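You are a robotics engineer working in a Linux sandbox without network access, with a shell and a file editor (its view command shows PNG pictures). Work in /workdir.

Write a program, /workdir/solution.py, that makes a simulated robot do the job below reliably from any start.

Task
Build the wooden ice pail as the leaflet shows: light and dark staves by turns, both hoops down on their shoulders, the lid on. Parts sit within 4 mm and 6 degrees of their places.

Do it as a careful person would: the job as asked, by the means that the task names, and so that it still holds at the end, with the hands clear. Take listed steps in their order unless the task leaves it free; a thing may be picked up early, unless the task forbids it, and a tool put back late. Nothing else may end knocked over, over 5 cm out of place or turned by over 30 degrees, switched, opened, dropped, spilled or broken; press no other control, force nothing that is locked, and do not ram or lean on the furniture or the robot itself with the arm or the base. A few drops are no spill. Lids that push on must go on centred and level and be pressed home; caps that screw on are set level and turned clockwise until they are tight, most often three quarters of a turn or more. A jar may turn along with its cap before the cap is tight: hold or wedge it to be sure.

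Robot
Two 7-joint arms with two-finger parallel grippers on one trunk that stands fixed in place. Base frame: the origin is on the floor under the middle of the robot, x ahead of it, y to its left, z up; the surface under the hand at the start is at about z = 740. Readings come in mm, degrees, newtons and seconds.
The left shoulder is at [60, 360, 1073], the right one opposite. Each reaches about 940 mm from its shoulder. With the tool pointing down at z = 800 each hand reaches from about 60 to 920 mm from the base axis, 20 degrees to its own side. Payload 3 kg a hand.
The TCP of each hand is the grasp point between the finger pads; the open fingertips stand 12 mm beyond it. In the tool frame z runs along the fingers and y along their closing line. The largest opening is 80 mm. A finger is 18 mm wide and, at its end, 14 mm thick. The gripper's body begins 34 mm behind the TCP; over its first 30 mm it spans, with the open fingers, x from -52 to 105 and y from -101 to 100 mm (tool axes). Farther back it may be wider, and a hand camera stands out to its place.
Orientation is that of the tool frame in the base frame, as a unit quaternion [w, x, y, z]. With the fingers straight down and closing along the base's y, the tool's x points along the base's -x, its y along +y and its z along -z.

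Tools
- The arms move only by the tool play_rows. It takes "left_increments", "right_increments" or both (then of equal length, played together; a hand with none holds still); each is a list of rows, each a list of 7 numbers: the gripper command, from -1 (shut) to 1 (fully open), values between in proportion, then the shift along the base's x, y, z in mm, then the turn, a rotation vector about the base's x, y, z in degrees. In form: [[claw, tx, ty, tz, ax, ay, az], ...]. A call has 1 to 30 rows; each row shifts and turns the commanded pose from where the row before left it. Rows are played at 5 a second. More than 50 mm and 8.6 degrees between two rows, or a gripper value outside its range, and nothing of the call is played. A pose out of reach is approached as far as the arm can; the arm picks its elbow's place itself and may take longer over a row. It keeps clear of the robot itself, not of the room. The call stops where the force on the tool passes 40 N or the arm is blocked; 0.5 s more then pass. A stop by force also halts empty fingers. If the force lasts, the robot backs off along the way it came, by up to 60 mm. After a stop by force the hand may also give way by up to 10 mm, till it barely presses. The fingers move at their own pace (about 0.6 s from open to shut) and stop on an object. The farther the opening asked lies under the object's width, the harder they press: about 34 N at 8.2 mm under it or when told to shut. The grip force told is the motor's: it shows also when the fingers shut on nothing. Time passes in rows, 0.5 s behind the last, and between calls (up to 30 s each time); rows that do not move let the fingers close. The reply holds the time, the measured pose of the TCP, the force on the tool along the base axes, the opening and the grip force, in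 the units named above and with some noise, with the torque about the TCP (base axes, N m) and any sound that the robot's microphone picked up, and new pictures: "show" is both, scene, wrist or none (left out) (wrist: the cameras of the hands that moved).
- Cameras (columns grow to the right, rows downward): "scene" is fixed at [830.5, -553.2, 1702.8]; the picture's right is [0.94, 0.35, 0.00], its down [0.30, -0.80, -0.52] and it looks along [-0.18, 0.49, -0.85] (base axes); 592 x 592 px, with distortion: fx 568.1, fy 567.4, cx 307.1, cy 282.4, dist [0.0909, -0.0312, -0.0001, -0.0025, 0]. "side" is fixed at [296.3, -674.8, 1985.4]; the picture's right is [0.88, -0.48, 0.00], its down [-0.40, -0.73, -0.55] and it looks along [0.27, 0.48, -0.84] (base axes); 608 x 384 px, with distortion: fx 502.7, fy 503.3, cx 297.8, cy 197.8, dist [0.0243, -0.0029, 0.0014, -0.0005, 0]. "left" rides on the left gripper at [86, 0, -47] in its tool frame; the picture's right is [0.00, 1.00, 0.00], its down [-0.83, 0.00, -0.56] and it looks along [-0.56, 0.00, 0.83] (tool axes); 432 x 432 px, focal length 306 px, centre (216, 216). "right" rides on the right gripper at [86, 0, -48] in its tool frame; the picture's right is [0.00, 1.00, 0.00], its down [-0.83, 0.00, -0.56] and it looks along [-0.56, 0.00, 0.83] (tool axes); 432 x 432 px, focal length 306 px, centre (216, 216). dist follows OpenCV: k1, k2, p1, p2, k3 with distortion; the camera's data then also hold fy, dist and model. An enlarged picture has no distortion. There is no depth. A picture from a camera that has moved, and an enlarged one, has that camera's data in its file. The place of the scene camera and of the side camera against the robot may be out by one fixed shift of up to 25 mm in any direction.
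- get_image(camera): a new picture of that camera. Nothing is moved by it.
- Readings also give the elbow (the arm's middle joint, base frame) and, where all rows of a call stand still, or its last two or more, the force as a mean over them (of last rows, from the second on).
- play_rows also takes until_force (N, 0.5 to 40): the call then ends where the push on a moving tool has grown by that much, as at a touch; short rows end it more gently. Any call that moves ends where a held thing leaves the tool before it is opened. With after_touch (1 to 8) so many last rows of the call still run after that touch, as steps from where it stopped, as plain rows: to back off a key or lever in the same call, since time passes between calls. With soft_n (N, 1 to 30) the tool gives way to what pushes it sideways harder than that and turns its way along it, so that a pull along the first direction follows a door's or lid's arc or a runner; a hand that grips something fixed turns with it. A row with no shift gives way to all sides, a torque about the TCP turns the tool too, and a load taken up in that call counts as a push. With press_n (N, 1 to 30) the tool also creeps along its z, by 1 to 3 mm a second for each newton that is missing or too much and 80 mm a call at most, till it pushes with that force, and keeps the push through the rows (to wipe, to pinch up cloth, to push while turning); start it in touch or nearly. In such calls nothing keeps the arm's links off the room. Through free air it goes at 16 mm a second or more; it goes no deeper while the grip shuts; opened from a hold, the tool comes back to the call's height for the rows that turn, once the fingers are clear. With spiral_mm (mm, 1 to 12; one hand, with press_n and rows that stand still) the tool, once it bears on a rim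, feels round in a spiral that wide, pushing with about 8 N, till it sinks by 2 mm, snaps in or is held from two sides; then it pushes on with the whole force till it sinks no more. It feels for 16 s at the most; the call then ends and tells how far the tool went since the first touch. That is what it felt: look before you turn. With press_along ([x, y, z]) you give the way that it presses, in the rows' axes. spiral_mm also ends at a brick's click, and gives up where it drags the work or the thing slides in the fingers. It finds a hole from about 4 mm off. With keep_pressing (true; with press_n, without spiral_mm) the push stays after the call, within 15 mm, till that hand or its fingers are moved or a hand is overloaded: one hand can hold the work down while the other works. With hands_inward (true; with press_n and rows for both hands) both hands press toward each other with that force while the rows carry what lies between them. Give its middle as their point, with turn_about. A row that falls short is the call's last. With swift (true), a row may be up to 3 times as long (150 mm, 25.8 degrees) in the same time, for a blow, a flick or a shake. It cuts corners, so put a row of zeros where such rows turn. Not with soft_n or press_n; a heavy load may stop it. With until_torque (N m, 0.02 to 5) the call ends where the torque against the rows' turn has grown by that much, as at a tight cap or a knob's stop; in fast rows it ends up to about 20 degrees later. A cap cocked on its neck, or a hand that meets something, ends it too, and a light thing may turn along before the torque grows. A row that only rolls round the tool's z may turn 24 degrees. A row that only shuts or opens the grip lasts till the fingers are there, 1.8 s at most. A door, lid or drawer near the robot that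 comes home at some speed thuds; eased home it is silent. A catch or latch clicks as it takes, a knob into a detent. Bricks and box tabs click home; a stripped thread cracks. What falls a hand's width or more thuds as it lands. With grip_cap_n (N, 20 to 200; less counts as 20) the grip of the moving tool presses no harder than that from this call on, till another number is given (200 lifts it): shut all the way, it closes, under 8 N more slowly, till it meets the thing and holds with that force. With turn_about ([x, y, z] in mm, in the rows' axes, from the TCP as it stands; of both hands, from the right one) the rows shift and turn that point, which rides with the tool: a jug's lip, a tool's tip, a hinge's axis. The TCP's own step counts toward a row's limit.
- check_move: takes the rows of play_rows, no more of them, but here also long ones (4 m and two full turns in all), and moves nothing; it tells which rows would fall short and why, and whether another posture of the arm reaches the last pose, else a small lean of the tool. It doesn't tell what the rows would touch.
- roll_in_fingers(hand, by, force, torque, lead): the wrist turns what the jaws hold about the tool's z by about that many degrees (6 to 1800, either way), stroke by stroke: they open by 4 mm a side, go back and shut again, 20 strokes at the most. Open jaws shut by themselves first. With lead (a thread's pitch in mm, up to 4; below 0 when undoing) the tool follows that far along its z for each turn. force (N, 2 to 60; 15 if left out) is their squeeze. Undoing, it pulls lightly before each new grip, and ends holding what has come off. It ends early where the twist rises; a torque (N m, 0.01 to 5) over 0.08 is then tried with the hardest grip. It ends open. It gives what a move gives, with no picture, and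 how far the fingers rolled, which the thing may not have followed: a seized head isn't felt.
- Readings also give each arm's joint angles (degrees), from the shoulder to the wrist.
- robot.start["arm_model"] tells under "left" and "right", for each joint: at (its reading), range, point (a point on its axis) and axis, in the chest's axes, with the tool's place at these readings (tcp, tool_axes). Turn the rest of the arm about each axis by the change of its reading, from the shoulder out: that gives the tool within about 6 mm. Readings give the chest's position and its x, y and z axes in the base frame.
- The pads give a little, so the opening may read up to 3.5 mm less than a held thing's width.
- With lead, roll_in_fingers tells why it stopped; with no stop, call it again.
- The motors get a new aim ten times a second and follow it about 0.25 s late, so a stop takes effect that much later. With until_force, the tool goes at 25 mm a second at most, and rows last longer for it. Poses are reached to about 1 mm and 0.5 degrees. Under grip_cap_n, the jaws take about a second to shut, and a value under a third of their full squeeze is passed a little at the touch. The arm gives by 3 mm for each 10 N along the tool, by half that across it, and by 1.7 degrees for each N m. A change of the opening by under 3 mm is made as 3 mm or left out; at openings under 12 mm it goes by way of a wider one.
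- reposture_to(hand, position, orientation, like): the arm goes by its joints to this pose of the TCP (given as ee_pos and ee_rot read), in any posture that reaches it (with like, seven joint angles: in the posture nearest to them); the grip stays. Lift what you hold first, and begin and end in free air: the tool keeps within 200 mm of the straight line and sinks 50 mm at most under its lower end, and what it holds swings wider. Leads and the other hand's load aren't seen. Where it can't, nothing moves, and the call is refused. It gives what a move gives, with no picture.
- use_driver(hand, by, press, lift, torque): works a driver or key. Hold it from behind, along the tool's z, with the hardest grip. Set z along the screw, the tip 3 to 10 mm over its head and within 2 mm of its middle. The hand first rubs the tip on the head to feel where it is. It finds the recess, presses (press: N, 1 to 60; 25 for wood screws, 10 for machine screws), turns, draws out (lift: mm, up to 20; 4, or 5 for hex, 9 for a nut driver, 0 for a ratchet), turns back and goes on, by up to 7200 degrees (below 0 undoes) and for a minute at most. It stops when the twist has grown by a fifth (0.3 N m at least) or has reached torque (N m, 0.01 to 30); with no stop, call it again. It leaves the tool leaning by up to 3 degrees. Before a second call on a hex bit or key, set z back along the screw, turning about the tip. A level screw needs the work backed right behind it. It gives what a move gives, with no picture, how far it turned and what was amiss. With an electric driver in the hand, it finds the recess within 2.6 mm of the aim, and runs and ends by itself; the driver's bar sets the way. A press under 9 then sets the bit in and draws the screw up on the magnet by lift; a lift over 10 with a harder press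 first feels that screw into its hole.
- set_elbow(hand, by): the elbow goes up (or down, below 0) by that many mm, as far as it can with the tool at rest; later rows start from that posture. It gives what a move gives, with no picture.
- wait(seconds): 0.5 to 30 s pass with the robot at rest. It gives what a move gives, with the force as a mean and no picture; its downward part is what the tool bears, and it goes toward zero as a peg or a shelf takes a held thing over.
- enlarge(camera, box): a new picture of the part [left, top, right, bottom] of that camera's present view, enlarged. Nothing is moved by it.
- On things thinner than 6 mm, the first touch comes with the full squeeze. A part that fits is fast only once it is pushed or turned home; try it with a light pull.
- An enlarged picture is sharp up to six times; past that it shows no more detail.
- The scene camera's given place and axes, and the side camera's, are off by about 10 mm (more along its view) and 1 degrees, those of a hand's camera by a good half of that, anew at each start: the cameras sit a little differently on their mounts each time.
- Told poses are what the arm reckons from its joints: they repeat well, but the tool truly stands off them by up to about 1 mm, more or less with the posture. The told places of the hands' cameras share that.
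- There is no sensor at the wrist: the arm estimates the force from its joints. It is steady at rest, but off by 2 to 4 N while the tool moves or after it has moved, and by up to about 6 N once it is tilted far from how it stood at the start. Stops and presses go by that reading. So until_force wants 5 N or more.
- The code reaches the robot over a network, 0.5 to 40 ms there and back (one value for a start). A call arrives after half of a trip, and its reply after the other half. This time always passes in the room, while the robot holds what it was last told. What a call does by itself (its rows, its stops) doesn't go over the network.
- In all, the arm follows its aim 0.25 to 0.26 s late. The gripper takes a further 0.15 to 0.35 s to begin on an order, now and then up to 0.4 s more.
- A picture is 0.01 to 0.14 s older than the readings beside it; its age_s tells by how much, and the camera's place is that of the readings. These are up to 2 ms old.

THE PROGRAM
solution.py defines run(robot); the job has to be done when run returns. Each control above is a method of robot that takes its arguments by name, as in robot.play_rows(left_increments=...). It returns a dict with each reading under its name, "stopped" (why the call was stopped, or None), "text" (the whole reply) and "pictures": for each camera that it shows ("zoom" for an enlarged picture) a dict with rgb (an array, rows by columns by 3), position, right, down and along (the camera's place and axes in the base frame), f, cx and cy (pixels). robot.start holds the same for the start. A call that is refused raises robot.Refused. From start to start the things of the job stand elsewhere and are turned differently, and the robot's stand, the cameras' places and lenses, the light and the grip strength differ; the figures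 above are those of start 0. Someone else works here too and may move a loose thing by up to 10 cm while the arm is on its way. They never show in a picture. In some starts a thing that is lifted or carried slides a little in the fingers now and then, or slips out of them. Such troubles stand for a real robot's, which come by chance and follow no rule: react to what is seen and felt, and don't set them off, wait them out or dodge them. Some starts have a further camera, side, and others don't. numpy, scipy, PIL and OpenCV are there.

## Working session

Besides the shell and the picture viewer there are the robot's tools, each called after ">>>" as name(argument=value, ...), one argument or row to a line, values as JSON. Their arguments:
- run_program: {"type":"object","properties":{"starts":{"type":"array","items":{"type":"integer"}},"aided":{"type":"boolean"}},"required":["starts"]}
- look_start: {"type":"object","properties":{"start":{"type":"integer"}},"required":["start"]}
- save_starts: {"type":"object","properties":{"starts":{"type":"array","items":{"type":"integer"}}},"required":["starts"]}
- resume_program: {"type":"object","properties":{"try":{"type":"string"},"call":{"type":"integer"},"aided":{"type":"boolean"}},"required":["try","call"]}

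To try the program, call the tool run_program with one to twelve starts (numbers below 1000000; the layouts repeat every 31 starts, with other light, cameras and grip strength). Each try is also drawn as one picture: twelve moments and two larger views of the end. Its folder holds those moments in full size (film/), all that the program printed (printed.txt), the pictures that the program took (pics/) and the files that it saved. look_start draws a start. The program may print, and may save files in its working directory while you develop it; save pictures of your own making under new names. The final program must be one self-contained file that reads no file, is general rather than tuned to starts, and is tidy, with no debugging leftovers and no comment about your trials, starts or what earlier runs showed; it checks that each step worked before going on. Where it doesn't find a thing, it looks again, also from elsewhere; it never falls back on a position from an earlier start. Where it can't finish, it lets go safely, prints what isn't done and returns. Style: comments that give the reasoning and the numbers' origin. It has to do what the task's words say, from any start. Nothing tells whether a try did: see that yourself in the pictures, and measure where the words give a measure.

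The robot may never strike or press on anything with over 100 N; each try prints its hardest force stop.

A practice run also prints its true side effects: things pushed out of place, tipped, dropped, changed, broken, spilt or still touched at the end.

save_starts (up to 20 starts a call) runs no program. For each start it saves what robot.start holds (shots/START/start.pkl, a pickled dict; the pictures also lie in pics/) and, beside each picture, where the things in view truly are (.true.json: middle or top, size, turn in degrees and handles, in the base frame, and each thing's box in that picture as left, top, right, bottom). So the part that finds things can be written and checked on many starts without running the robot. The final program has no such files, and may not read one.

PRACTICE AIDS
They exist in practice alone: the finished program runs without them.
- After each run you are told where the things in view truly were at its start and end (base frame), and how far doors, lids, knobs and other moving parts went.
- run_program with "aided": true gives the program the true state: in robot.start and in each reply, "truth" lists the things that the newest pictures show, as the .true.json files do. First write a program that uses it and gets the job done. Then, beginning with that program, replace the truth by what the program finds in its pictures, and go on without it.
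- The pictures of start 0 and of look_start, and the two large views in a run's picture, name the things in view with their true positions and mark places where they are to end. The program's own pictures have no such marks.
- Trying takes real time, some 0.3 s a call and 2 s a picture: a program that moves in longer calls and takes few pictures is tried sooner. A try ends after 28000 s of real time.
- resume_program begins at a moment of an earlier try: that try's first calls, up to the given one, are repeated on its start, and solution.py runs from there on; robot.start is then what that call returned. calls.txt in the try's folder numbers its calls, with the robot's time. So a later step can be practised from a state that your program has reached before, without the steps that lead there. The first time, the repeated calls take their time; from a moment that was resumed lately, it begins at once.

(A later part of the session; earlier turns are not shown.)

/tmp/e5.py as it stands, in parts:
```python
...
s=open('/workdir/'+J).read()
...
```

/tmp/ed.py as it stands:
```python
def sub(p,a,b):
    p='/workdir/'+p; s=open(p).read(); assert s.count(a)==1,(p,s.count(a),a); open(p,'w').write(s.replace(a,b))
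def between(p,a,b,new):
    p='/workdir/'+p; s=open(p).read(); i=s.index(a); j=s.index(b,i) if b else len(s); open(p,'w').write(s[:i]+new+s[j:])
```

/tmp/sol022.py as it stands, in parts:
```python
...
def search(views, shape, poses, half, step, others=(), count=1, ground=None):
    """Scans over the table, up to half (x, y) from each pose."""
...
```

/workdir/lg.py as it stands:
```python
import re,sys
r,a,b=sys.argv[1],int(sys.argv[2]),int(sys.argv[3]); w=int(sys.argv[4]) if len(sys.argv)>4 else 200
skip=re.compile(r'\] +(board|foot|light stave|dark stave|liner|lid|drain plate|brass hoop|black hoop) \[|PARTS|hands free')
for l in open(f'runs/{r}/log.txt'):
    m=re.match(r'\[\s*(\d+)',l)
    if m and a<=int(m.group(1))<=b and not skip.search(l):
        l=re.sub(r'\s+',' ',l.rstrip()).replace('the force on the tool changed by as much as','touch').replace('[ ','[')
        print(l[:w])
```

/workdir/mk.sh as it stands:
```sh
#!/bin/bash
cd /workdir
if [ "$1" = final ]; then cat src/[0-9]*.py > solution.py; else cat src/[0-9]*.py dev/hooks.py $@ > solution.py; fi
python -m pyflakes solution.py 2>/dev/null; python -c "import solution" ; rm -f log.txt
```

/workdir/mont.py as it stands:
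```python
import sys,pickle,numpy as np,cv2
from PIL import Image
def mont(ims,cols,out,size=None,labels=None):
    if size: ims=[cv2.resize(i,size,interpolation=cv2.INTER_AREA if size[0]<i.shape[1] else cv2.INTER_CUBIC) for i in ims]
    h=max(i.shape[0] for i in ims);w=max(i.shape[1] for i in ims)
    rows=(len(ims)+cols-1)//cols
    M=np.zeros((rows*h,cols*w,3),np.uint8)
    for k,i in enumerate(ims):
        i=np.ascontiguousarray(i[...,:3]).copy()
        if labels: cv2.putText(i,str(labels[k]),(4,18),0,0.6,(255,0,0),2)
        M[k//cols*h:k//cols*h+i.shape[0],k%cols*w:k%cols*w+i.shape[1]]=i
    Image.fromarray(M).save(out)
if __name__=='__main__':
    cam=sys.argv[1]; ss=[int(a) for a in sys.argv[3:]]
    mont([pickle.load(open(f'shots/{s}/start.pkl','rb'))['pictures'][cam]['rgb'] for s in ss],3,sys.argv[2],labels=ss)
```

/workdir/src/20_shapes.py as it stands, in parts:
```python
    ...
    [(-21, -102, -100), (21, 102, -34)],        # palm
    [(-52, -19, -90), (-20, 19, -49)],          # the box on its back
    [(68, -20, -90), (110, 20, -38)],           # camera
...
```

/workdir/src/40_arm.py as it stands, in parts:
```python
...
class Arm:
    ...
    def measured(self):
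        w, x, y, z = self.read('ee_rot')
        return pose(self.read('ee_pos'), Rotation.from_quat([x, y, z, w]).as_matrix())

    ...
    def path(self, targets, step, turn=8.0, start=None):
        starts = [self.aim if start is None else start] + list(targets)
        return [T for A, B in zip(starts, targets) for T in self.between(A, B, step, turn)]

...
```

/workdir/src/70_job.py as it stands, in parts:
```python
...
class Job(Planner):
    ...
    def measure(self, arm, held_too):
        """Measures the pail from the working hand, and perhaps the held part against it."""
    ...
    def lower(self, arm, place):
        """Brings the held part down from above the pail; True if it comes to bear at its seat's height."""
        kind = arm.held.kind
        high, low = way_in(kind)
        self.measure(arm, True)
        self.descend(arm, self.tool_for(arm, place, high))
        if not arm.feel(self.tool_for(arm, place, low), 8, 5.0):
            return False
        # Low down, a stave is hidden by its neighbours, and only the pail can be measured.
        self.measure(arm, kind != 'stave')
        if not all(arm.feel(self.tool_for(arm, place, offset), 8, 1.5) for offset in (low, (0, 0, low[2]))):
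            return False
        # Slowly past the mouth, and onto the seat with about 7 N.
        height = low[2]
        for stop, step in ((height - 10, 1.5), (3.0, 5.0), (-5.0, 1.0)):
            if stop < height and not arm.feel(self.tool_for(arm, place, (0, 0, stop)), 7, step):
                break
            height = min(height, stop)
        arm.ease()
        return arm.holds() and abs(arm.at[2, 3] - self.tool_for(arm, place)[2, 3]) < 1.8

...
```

View /workdir/v/a.png

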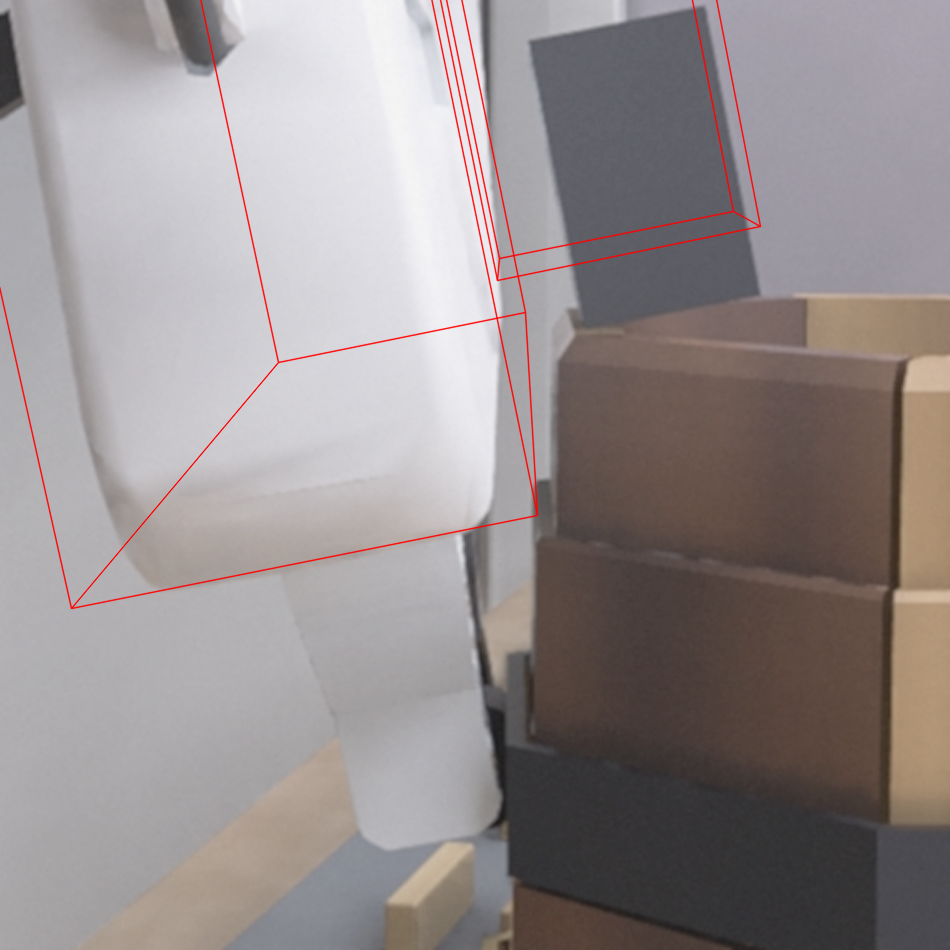

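```bash
cd /workdir; cat > /tmp/e1.py <<'E'
import sys; sys.path.insert(0,'/tmp')
from ed import *
sub('src/20_shapes.py',"[(-52, -19, -90), (-20, 19, -49)],          # the box on its back","[(-52, -19, -90), (-20, 19, -45.5)],        # the box on its back")
E
python /tmp/e1.py; ./mk.sh; cat dev/t4.py | head -60; (OMP_NUM_THREADS=1 python dev/t4.py 0 > /tmp/t40.txt 2>&1 &  OMP_NUM_THREADS=1 python dev/t4.py 1 > /tmp/t41.txt 2>&1; wait); tail -n 18 /tmp/t40.txt | cut -c1-250; tail -n 18 /tmp/t41.txt | cut -c1-250; python lg.py 030_start65 586 640 10; grep -n "meas" runs/030_start65/log.txt | awk '$2>=586 && $2<=640' | cut -c1-260
```

```text
exec(open('/workdir/dev/t11.py').read().split("if __name__=='__main__':\n    cs=falls()\n    for i in [int")[0])
def sim(n,seed=None):
    s=job_from_truth(n); out=[]
    if seed is not None:
        rng=np.random.default_rng(seed); p=rng.choice([s.foot]+s.parts[8:])
        for _ in range(200):
            d=rng.uniform(50,100)*direction(rng.uniform(0,360)); T=pose(d)@p.pose()@turned('z',rng.uniform(-10,10))
            c=apply(T,p.shape.cloud)[::7]; o=s.cloud([t for t in s.things() if t is not p])[::3]
            if abs(apply(inv(s.board.pose()),T[:3,3])[:2]/(BOARD_HALF-35)).max()<1 and T[0,3]<900 and min(norm(o[:,:2]-q[:2],axis=1).min() for q in c)>8: p.put(T,LOOSE); out.append(f'[{p.name} {d[:2].round()}]'); break
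    return out+[go(s)]
if __name__=='__main__':
    for n in range(int(sys.argv[1]),31,2): print(n,*sim(n,None if len(sys.argv)<3 else n+100*int(sys.argv[2])),flush=True)
0 +liL0 draw +liL0 +liL4 +liL4 +daR0 +daR0 +daR4 +daR2 +blL26 +brR9 +liL0 +drR0 +liR4
2 +liL0 draw +liL0 +liL4 +liL6 +daR0 +daR0 +daR2 +daR6 bl:l0 <807 291> +blL26 +brR9 +liL7 +drR0 +liR4
4 +liL4 draw +liL0 +liL4 +liL6 +daR0 +daR0 +daR0 +daR0 li:l14 <840 29> +blL26 +brR9 +liL14 +drR0 +liR4
6 +liR0 draw +liL0 +liL4 +liL8 +daR0 +daR0 +daR0 +daR0 +blL26 +brR9 +liL14 +drR0 +liR12
8 +liL0 draw +liL0 +liL4 +liL6 +daR0 +daR0 +daR4 +daR2 +blL26 +brR9 +liL7 +drR0 +liR4
10 +liL0 draw +liL0 +liL4 +liL6 +daR0 +daR0 +daR2 +daR6 li:l0 <625 -133> +blL26 +brR9 +liR0 +drR0 +liR4
12 +liL2 draw +liL0 +liL4 +liL6 +daR0 +daR0 +daR2 +daR6 li:l0 <614 -133> +blL26 +brR9 +liR0 +drR0 +liR4
14 +liL0 draw draw +liL0 +liL0 +liL0 +daR0 +daR0 +daR8 +daR8 +blL26 +brR9 +liL0 +drR4 +liR16
16 +liL2 draw +liL0 +liL4 +liL6 +daR0 +daR0 +daR2 +daR6 +blL26 +brR9 +liL0 +drR0 +liR8
18 +liL0 draw +liL0 +liL4 +liL6 +daR0 +daR0 +daR4 +daR2 li:l0 <625 -133> +blL26 +brR9 +liR0 +drR0 +liR4
20 +liL2 draw +liL0 +liL4 +liL6 +daR0 +daR0 +daR2 +daR6 +blL26 +brR9 +liL0 +drR0 +liR8
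22 +liL4 draw +liL0 +liL4 +liL6 +daR0 +daR0 +daR2 +daR0 +blL26 +brR9 +liL0 +drR0 +liR4
24 +liL0 draw +liL0 +liL4 +liL6 +daR0 +daR0 +daR6 +daR6 +blL26 +brR9 +liL0 +drR4 +liR8
26 +liL0 draw +liL0 +liL4 +liL6 +daR0 +daR0 +daR4 +daR2 li:l7 <625 -133> +blL26 +brR9 +liR0 +drR0 +liR4
28 dr:l0 <750 132> +liR4 draw +liL0 +liL6 +liL6 +daR0 +daR0 +daR2 +daR6 +blL26 +brR9 +liL14 +drL4 +liR4
30 +liL2 draw +liL0 +liL4 +liL2 +daR0 +daR0 +daR6 +daR6 +blL26 +brR9 +liL0 +drR0 +liR16
1 +liL0 draw +liL0 +liL2 +liL0 +daR0 +daR0 +daR4 +daR6 li:l0 <625 -199> +blL26 li:l0 <770 202> +brR9 +liL0 +drR0 +liR8
3 +liL0 draw +liL0 +liL4 +liL6 +daR0 +daR0 +daR4 +daR6 +blL26 +brR9 +liL0 +drR0 +liR4
5 +liL2 draw +liL0 +liL4 +liL6 +daR0 +daR0 +daR0 +daR0 li:l0 <626 201> +blL26 +brR9 +liL0 +drR0 +liR4
7 +liL2 draw +liL0 +liL4 +liL6 +daR0 +daR0 +daR0 +daR0 li:l0 <618 -182> +blL26 +brR9 +liR0 +drR0 +liR4
9 +liL0 draw +liL0 +liL4 +liL6 +daR0 +daR0 +daR6 +daR6 +blL26 +brR9 +liL0 +drR0 +liR8
11 +liL4 draw +liL0 +liL4 +liL4 +daR0 +daR0 +daR2 +daR4 +blL26 +brR9 +liL0 +drR0 +liR4
13 +liL0 draw +liL2 +liL6 +liL4 +daR0 +daR0 +daR2 +daR6 +blL26 +brR9 +liL0 +drR0 +liR4
15 dr:l0 <714 200> +liR0 draw +liL0 +liL4 +liL4 +daR0 +daR0 +daR0 +daR0 dr:l8 <863 147> +blL26 +brR9 +liL0 +drL8 +liR4
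17 +liL4 draw +liL0 +liL4 +liL6 +daR0 +daR0 +daR0 +daR0 +blL26 +brR9 +liL7 +drR0 +liR4
19 +liL2 draw +liL0 +liL4 +liL6 +daR0 +daR0 +daR2 +daR0 +blL26 +brR9 +liL0 +drR0 +liR4
21 +liL0 draw +liL0 +liL4 +liL4 +daR0 +daR0 +daR4 +daR6 li:l0 <613 -98> +blL26 +brR9 +liR0 +drR0 +liR4
23 +liL0 draw +liL0 +liL4 +liL6 +daR0 +daR0 +daR6 +daR6 +blL26 +brR9 +liL7 +drR4 +liR8
25 +liL0 draw +liL0 +liL2 +liL0 +daR0 +daR0 +daR4 +daR6 +blL26 +brR9 +liL0 +drR0 +liR8
27 +liL0 draw +liL0 +liL2 +liL0 +daR0 +daR0 +daR4 +daR6 +blL26 +brR9 +liL0 +drR4 +liR8
29 +liL2 draw +liL0 +liL6 +liL4 +daR0 +daR0 +daR2 +daR6 bl:l0 <814 323> +blL26 +brR9 +liL0 +drR0 +liR8
[586 t 988
[600 t1010
[600 t1010
[616 t1028
[616 t1028
[633 t1048
[633 t1048
226:[ 592 t 998.6]    meas True off [ -1.89  -0.09 141.22   0.2   -0.1   -0.65] inhand [-0.07  0.11 -1.01  0.33  0.13 -0.03] foot [725.63  -6.13 749.55  17.96] [0.87, 0.8, 0.74, 0.73] F [1.3, -0.4, -3.6]
227:[ 597 t1004.9]    meas True off [ 1.57 -0.84 45.99 -0.82 -0.87  0.27] inhand [ 1.25  0.21 -2.16 -0.33  0.78 -0.17] foot [726.3   -5.86 749.03  18.05] [0.83, 0.81, 0.78, 0.78, 0.67] F [-0.7, 0.2, -2.6]
230:[ 607 t1015.7]    meas True off [-3.18  1.72 91.31  0.4   0.43 -0.57] inhand [ 0.14  0.07 -1.02  0.31  0.03 -0.03] foot [725.89  -5.87 749.47  18.02] [0.85, 0.75, 0.77, 0.77] F [1.1, -0.4, -5.3]
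231:[ 612 t1021.5]    meas True off [ 1.73 -0.91 46.31 -0.76 -0.89  0.37] inhand [ 1.13  0.29 -2.02 -0.48  0.76 -0.21] foot [726.26  -6.09 749.15  18.07] [0.83, 0.79, 0.77, 0.77, 0.74] F [1.5, -0.9, -2.6]
234:[ 623 t1033.6]    meas True off [-2.13  1.21 95.39  0.67  1.26 -0.84] inhand [-0.51 -0.   -3.46  0.32 -0.8   0.06] foot [725.69  -5.94 749.42  18.32] [0.83, 0.76, 0.42, 0.81, 0.48] F [1.3, 0.9, -3.6]
235:[ 628 t1039.6]    meas True off [ 1.85 -1.14 46.53 -0.36 -1.29  0.28] inhand [-0.17  0.13 -4.1  -0.38  0.26 -0.05] foot [726.47  -6.09 748.87  18.55] [0.8, 0.76, 0.69, 0.52] F [1.3, 1.5, -3.3]
```

```bash
cd /workdir; ls runs/030_start65/o059* runs/030_start65/o060* ; cat m.py | head -20; python m.py 030_start65 2 640 591 592 596 597
```

```text
runs/030_start65/o0591_meas.jpg
runs/030_start65/o0592_meas.jpg
runs/030_start65/o0596_meas.jpg
runs/030_start65/o0597_meas.jpg
runs/030_start65/o0606_meas.jpg
runs/030_start65/o0607_meas.jpg
import sys,glob; sys.path.insert(0,'/workdir')
from mont import *
run=sys.argv[1]; cols=int(sys.argv[2]); sz=int(sys.argv[3])
fs=[(glob.glob(f'/workdir/runs/{run}*/o{int(n):04d}_*.jpg') or glob.glob(f'/workdir/runs/{run}*/pics/{int(n):03d}_*.png'))[0] if n.isdigit() else glob.glob(f'/workdir/runs/{run}*/{n}*')[0] for n in sys.argv[4:]]
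mont([np.array(Image.open(f).convert('RGB')) for f in fs],cols,'/workdir/v/a.png',size=(sz,sz),labels=sys.argv[4:])
```

View /workdir/v/a.png

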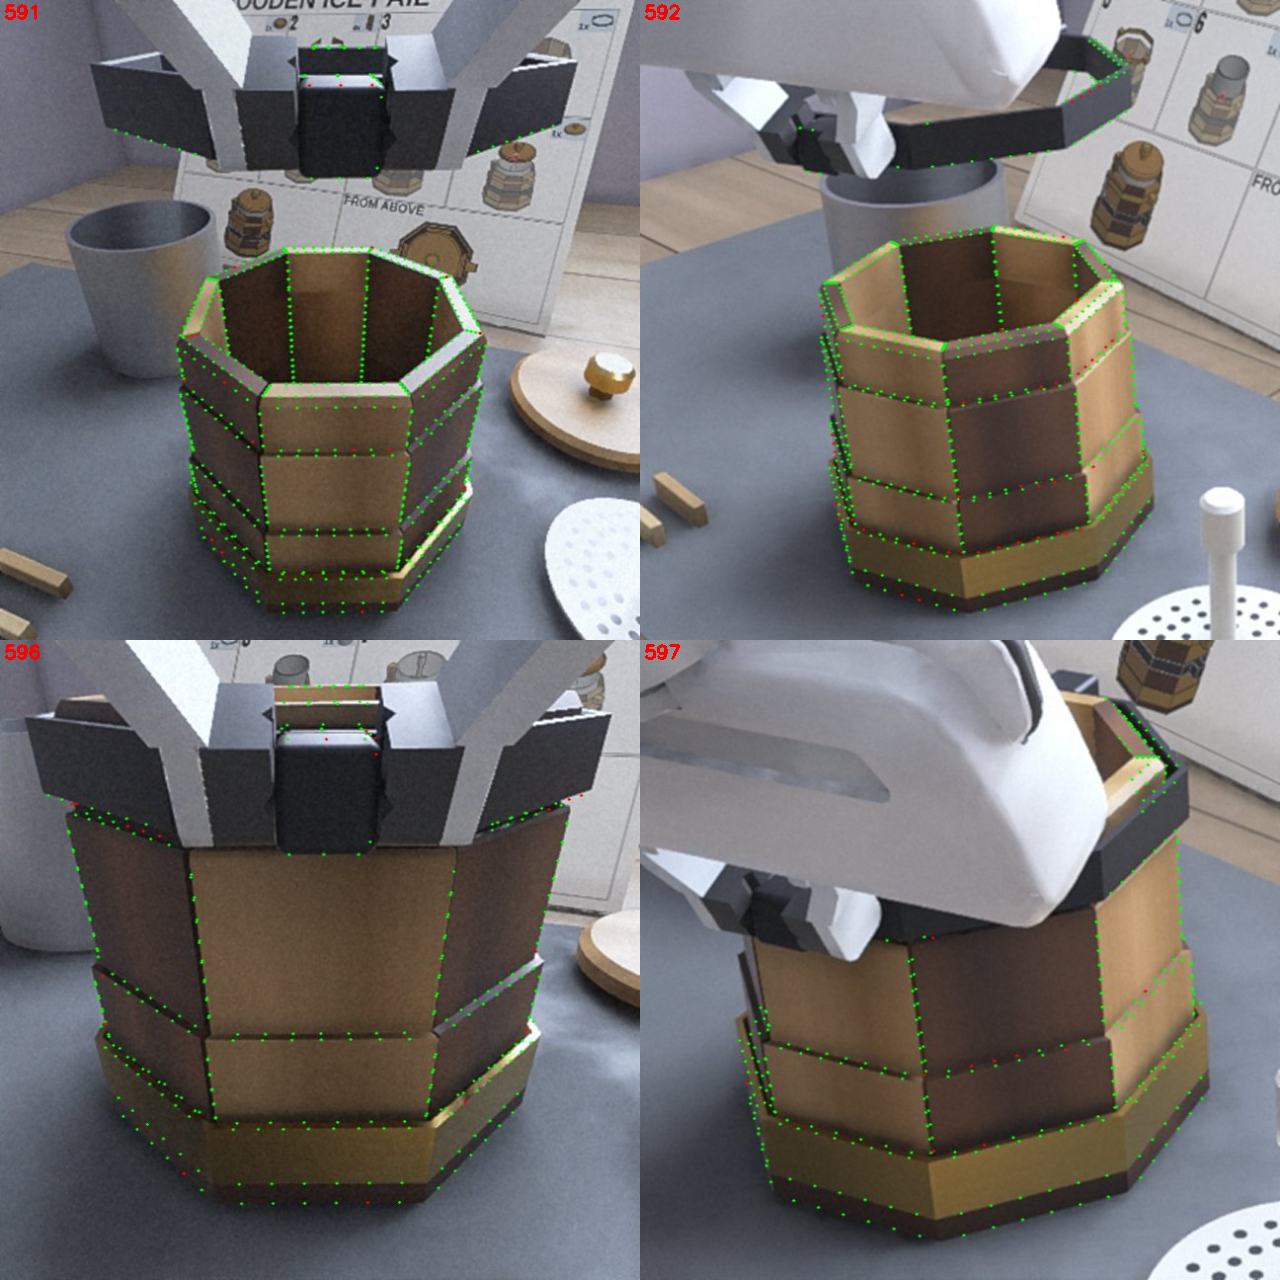

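```bash
cd /workdir; cat > dev/t25.py <<'E'
import re,glob,sys,numpy as np
np.set_printoptions(precision=2,suppress=True,linewidth=200)
kind=sys.argv[1]
def vec(s): return np.array([float(x) for x in s.split()])
for f in sorted(sum([glob.glob(f'runs/{r}_start*/log.txt') for r in sys.argv[2:]],[])):
    cur=None; ms=[]
    for l in open(f):
        m=re.search(r'took (.*?) w',l)
        if m: cur=m.group(1); ms=[]
        m=re.search(r'meas \w+ off \[(.*?)\] inhand \[(.*?)\]',l)
        if m: ms.append((vec(m.group(1)),vec(m.group(2))))
        m=re.search(r'lower (\w+) off \[(.*?)\]',l)
        if m:
            if cur==kind and len(ms)==2: print(f[5:16],'first',ms[0][1],'change',ms[1][1]-ms[0][1],'off2',ms[1][0][[0,1]],m.group(1),vec(m.group(2))[:3])
            ms=[]
E
python dev/t25.py "black hoop" 018 019 020 021 022 030
```

```text
018_start14 first [ 0.53 -0.09 -0.57 -0.07  0.09 -0.03] change [-0.39 -0.08  0.22 -0.12  0.04  0.14] off2 [ 0.22 -0.78] True [ 0.04 -0.6   0.26]
018_start2/ first [ 0.13 -0.01  0.74 -0.16 -0.   -0.13] change [-0.33 -0.12  0.35  0.01  0.08  0.03] off2 [ 0.16 -0.45] True [ 0.48 -1.41  0.09]
019_start10 first [ 0.06 -0.1  -0.12  0.26 -0.47  0.02] change [-0.34 -0.16  0.07  0.28  0.65  0.07] off2 [-0.21  0.25] True [-0.28  0.87  0.53]
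019_start11 first [ 0.21 -0.01  0.02  0.21  0.88 -0.17] change [-0.91  0.09  0.88 -0.44  0.28  0.05] off2 [ 0.29 -0.26] True [ 0.28 -0.29  0.38]
019_start14 first [-0.04 -0.03  0.63 -0.24 -0.15 -0.01] change [-0.22 -0.04  0.2  -0.09  0.15  0.01] off2 [0.48 0.15] True [-0.09  0.12  0.51]
022_start33 first [-1.42  0.01 -0.83  0.03  1.13 -0.14] change [-0.03 -0.02 -0.25 -0.27  0.3  -0.06] off2 [ 0.75 -0.47] True [0.71 0.28 0.78]
022_start35 first [-0.53  0.05 -0.27 -0.4   0.52 -0.19] change [-0.58 -0.18  0.83  0.08 -0.31  0.15] off2 [ 1.   -0.87] True [0.12 0.67 0.34]
022_start36 first [-0.66  0.13  1.25 -0.11 -0.31  0.07] change [-0.48 -0.38  0.23  0.    0.36 -0.09] off2 [0.1  0.71] False [ 0.28 -0.56  7.86]
022_start36 first [-0.9   0.11  1.19 -0.27  2.88 -0.08] change [-0.68  0.    0.47  0.24  0.03  0.16] off2 [-0.17  0.59] True [-0.03 -0.48 -0.01]
022_start44 first [ 0.22 -0.17  0.68  0.17  0.16  0.04] change [-0.05 -0.11 -0.03 -0.08  0.04  0.15] off2 [ 0.06 -0.08] True [0.25 0.18 0.14]
022_start46 first [-0.32  0.04 -0.1   0.01  3.49  0.04] change [-0.56 -0.11  0.17  0.08  0.46  0.01] off2 [ 0.51 -0.07] True [ 0.69 -0.42 -0.01]
022_start47 first [ 0.08 -0.12 -0.12  0.28  0.26 -0.04] change [ 0.13 -0.11 -0.06  0.07  0.1   0.05] off2 [0.63 0.09] True [0.23 0.54 0.71]
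022_start51 first [-1.98 -0.18 -0.04  0.15  0.14  0.22] change [ 0.87  0.14 -0.67 -0.16  1.2  -0.35] off2 [ 1.56 -1.15] True [0.18 0.16 0.34]
022_start57 first [-0.13  0.13  0.26 -0.3   0.32 -0.11] change [-0.19 -0.07  0.17  0.06  0.14  0.  ] off2 [-0.01  0.07] True [ 0.22 -0.19  0.1 ]
022_start58 first [ 0.67  0.14  0.14 -0.02  3.46 -0.02] change [-0.27 -0.08  0.06  0.07  0.68 -0.05] off2 [-0.04 -0.15] True [0.41 0.19 0.08]
022_start59 first [-0.37  0.11  0.62 -0.14  0.35 -0.04] change [-0.29 -0.02  0.18 -0.09  0.21 -0.09] off2 [-0.24 -0.57] True [-0.3  -0.09  0.34]
022_start60 first [-1.22 -0.08 -0.31  0.07  0.91  0.08] change [ 0.65  0.07 -0.79 -0.86  0.92 -0.46] off2 [ 1.51 -1.54] True [-0.16 -0.    1.16]
030_start50 first [ 0.66  0.24 -0.23  0.16  0.24 -0.  ] change [ 0.03 -0.4   0.09 -0.15  0.39 -0.05] off2 [0.21 0.23] False [-0.3   0.5   1.91]
030_start50 first [ 1.13 -0.22 -0.27  0.05  0.26 -0.08] change [-0.27  0.05  0.    0.03  0.33  0.05] off2 [ 0.37 -0.28] False [-0.89  0.58  2.13]
030_start50 first [ 0.83  0.15 -0.15  0.02  0.33  0.02] change [ 0.48 -0.28 -0.38  0.1   0.28 -0.04] off2 [ 0.03 -0.49] False [-0.76  0.5   2.53]
030_start50 first [ 0.22  0.24 -0.93  0.21  2.17 -0.08] change [ 1.33  0.   -0.79 -0.73  0.53 -0.1 ] off2 [-2.2   1.35] False [-1.8   0.61  2.55]
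030_start50 first [ 0.49 -0.12 -0.9   0.08  2.29 -0.07] change [-0.37 -0.1   0.06  0.23  0.53  0.15] off2 [ 1.32 -0.07] False [-0.42 -0.59  1.97]
030_start50 first [ 0.51 -0.05 -0.95  0.08  2.37 -0.03] change [-0.26 -0.11  0.02  0.27  0.47  0.07] off2 [ 0.73 -0.3 ] False [-0.34  0.16  2.03]
030_start50 first [ 0.21  0.17 -0.72 -0.17  5.59 -0.16] change [-0.27  0.02  0.29  0.04  0.09  0.16] off2 [ 1.15 -0.52] True [-0.72  0.23  0.87]
030_start62 first [-0.37  0.11  0.65 -0.12  6.49 -0.24] change [-0.66 -0.1   0.38  0.32  0.47  0.18] off2 [-0.5  -1.12] True [-0.96 -0.01  0.52]
030_start64 first [-0.38 -0.13 -0.57  0.23  0.35 -0.08] change [-0.57 -0.25  0.06 -0.03 -0.25  0.13] off2 [-1.09 -0.37] True [-0.55  0.03  1.78]
030_start65 first [ 0.3  -0.08 -0.98  0.24  0.36 -0.01] change [ 1.46  0.07 -0.9  -1.15  0.66 -0.17] off2 [ 1.98 -0.43] False [ 0.63  0.26 43.48]
030_start65 first [-0.04  0.03 -0.82  0.03  0.45  0.03] change [-0.47 -0.16  0.24  0.32  0.58  0.07] off2 [0.   0.34] False [0.11 0.34 2.69]
030_start65 first [ 0.26 -0.03 -0.96  0.16  0.52 -0.04] change [ 0.9   0.16 -0.72 -0.99  0.8  -0.25] off2 [ 1.08 -1.25] False [ 0.76 -0.88  3.1 ]
030_start65 first [-0.11 -0.14 -0.34  0.3   0.1  -0.04] change [-0.05  0.43 -0.14 -1.21  1.17 -0.12] off2 [ 0.15 -1.96] False [ 0.23 -0.48  2.31]
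030_start65 first [ 0.03 -0.12 -0.38  0.17  0.17  0.  ] change [ 0.71  0.24 -0.51 -0.71  0.42 -0.24] off2 [ 0.16 -1.05] False [ 0.68 -0.35  2.65]
030_start65 first [ 0.14 -0.14 -0.45  0.26  0.25 -0.01] change [ 1.18  0.15 -0.74 -0.93  0.51 -0.18] off2 [ 1.32 -0.33] False [ 0.54 -0.24  3.4 ]
030_start65 first [-0.07  0.11 -1.01  0.33  0.13 -0.03] change [ 1.32  0.1  -1.15 -0.66  0.65 -0.14] off2 [ 1.57 -0.84] False [ 0.04 -0.84 42.94]
030_start65 first [ 0.14  0.07 -1.02  0.31  0.03 -0.03] change [ 0.99  0.22 -1.   -0.79  0.73 -0.18] off2 [ 1.73 -0.91] False [-0.03  0.09 41.48]
030_start65 first [-0.51 -0.   -3.46  0.32 -0.8   0.06] change [ 0.34  0.13 -0.64 -0.7   1.06 -0.11] off2 [ 1.85 -1.14] True [ 0.89 -0.32  1.18]
030_start66 first [ 0.35  0.08 -0.07 -0.    1.26 -0.02] change [-0.13 -0.04  0.12 -0.13 -0.11 -0.01] off2 [0.33 0.54] True [0.34 0.79 1.95]
030_start67 first [-0.03 -0.21 -1.1   0.44 -0.22 -0.05] change [-0.32  0.26  0.26 -0.47 -0.08 -0.05] off2 [-0.17 -0.86] False [ 0.18 -0.03  2.74]
030_start67 first [ 0.03  0.1  -1.07  0.08 -0.28 -0.15] change [-0.82 -0.16  0.74  0.08 -0.19  0.14] off2 [-0.27  0.41] False [0.06 0.19 2.44]
030_start67 first [ 0.04  0.02 -1.24 -0.05 -0.08 -0.33] change [-0.98 -0.05  1.03  0.12 -0.3   0.23] off2 [-0.72 -0.07] False [0.2  0.22 2.43]
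030_start67 first [ 0.06  0.02 -0.5   0.38 -0.09 -0.05] change [-0.78 -0.14  0.58 -0.04 -0.21 -0.07] off2 [-0.64  0.03] False [-0.33 -0.46  2.01]
030_start67 first [-0.07  0.1  -0.45  0.05 -0.1  -0.18] change [-0.64 -0.11  0.76  0.14 -0.17  0.03] off2 [-0.64  0.58] True [0.3  0.06 1.71]
```

```bash
cd /workdir; cat > /tmp/e1.py <<'E'
import sys; sys.path.insert(0,'/tmp')
from ed import *
sub('src/70_job.py',"""        # Low down, a stave is hidden by its neighbours, and only the pail can be measured.
        self.measure(arm, kind != 'stave')
""","""        # Low down, a stave is hidden by its neighbours and the black hoop by the hand: only the pail is measured.
        self.measure(arm, kind not in ('stave', 'black hoop'))
""")
E
python /tmp/e1.py; ./mk.sh; python lg.py 030_start62 415 540 200; python lg.py 030_start50 556 625 200
```

```text
[415 t 646.1] === add liner
[416 t 646.1] plan liner left dislike 0 slot 0 [720.62 -26.11] yaw -86>-77 tilt 0>-0 stretch 619 644 []
[420 t 656.3] look liner True [780.09 139.45 749.08 -0.25 -0.34 3.85] [0.77, 0.77, 0.77]
[424 t 661.5] look liner False [780.09 139.45 749.08 -0.25 -0.34 3.85] [0.42]
[424 t 661.5] SETBACK in take the liner is not where it was []
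[447 t 692.8] again liner found [822.6 108.67 801.29] lean 1 xz 0.01 [0.73, 0.73, 0.68, 0.67, 0.67, 0.65]
[447 t 692.8] === add liner
[448 t 692.8] plan liner left dislike 0 slot -60 [720.55 -26.64] yaw -121>-107 tilt 1>-0 stretch 665 631 []
[452 t 729.6] look liner True [823.42 108.22 749.78 0. -0.46 -60.54] [0.7, 0.7]
[456 t 734.8] look liner True [823.09 108.37 749.69 -0.05 -0.24 -60.54] [0.7, 0.69]
[458 t 738.1] took liner w 4.0 f 23.4 inhand [-0.58 -0.01 -0.09 -0.08 -0.09 0.13] [] F [-0.3, 0.2, 1.7]
[474 t 763.6] STOP row 8 (left hand): touch w [-1.3, 0.0, 2.2] [674.7, -12.6, 883.4] w 4.0 []
[474 t 763.6] lower True off [-0.33 0.59 0.28 0.05 -0.03 0.35] F [-1.3, 0.0, 2.2] [0.0, 0.13, 0.02]
[482 t 773.1] === add drain plate
[483 t 773.1] plan drain plate right dislike 0 slot 0 [720.5 -26.22] yaw -62>-47 tilt 0>-0 stretch 592 652 []
[487 t 784.8] look drain plate True [717.13 -193.15 749.36 0.01 0.07 -1.5 ] [0.9, 0.91]
[491 t 790.1] look drain plate True [717.05 -193.13 749.69 -0.04 0.04 -1.5 ] [0.89, 0.87]
[493 t 793.2] took drain plate w 15.2 f 22.8 inhand [0.68 0.04 -0.19 0.05 -0.01 0.01] [] F [-0.3, -0.3, 1.2]
[495 t 796.4] STOP row 5 (right hand): the held thing left the tool; the commanded [-0.4, 0.1, -0.9] [717.0, -193.6, 910.4] w 0.0 [318.0, -403.1, 1269.2] [-22.0, 41.9, 43.9, 95.0, -33.6, 56.9, 95.0] [
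[495 t 796.4] SETBACK in lift the right arm was stopped on its way: stopped in row 5 (right hand): the held thing left the tool; the commanded pose is now the measured one []
[520 t 831.8] again drain plate found [716.55 -194.05 792.82] lean 0 xz -0.00 [0.8, 0.52, 0.44, 0.43, 0.42, 0.42]
[520 t 831.8] === add drain plate
[521 t 831.8] plan drain plate right dislike 0 slot 0 [720.62 -26.49] yaw 139>133 tilt 0>0 stretch 592 652 []
[525 t 868.8] look drain plate True [716.86 -193.44 749.64 -0.03 0.03 18.58] [0.86, 0.86, 0.86]
[529 t 874.0] look drain plate True [716.87 -193.34 749.54 -0.05 0.02 18.58] [0.86, 0.84]
[531 t 877.3] took drain plate w 15.2 f 23.0 inhand [-0.59 -0.19 -0.14 -0.02 -0.23 0.09] [] F [-1.2, -0.6, 0.5]
[556 t 884.7] plan black hoop left dislike 16 slot 0 [711.66 -43.87] yaw 2>12 tilt 11>11 stretch 523 603 []
[560 t 919.8] look black hoop True [766.89 281.84 749.38 -0.01 -0.15 1.66] [0.8, 0.8]
[564 t 927.1] look black hoop False [766.87 281.84 749.4 -0.01 -0.13 1.63] [0.55, 0.1]
[564 t 927.1] SETBACK in take the black hoop is not where it was []
[587 t 961.6] again black hoop found [819.64 255.93 757.39] lean 0 xz 0.01 [0.76, 0.75, 0.69, 0.68, 0.68, 0.68]
[587 t 961.6] === add black hoop
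[588 t 961.6] plan black hoop left dislike 16 slot -90 [711.69 -43.84] yaw 6>-78 tilt 11>11 stretch 580 607 ['liner']
[588 t 961.6] ASIDE liner [745.45 137.59 801.02] lean 1
[589 t 961.6] plan liner left dislike 0 slot -12 [612.09 -148.5 ] yaw -98>-90 tilt 1>0 stretch 588 628 []
[593 t1001.0] look liner True [746.18 136.69 748.88 -0.11 -0.28 -7.6 ] [0.75, 0.76]
[597 t1006.0] look liner True [746.41 136.25 748.74 -0.25 -0.36 -7.6 ] [0.73, 0.71]
[599 t1009.0] took liner w 4.3 f 21.0 inhand [-1.73 0.13 0.49 -0.12 -0. 0.06] [] F [0.8, -1.6, -0.3]
[605 t1016.9] check held True [0.74 0.02 -1.33 0.18 -0.02 0. ] [0.67, 0.67] w 4.3
[608 t1024.9] STOP row 13 (left hand): touch [1.1, -3.9, 0.7] [563.7, -147.6, 865.2] w 4.3 []
[613 t1033.1] set down
[613 t1033.1] set aside liner [612.19 -147.03 762.51 -0.02 0.02 -0.16] []
[613 t1033.1] === add black hoop
[614 t1033.1] plan black hoop left dislike 16 slot -90 [711.69 -43.84] yaw 6>-78 tilt 11>11 stretch 580 607 []
[618 t1038.8] look black hoop True [819.91 256.01 749.34 -0.02 -0.2 5.61] [0.78, 0.78]
[622 t1046.0] look black hoop True [819.94 255.92 749.23 0.06 -0.18 5.62] [0.73, 0.66]
[624 t1049.4] STOP row 3 (left hand): touch w [-0.1, -0.8, 1.3] [742.5, 248.5, 763.4] w 32.0 []
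[625 t1050.5] took black hoop w 16.0 f 21.0 inhand [-0.01 -0.1 -0.1 -0.01 0. -0.11] [] F [-0.2, -1.3, 1.0]
```

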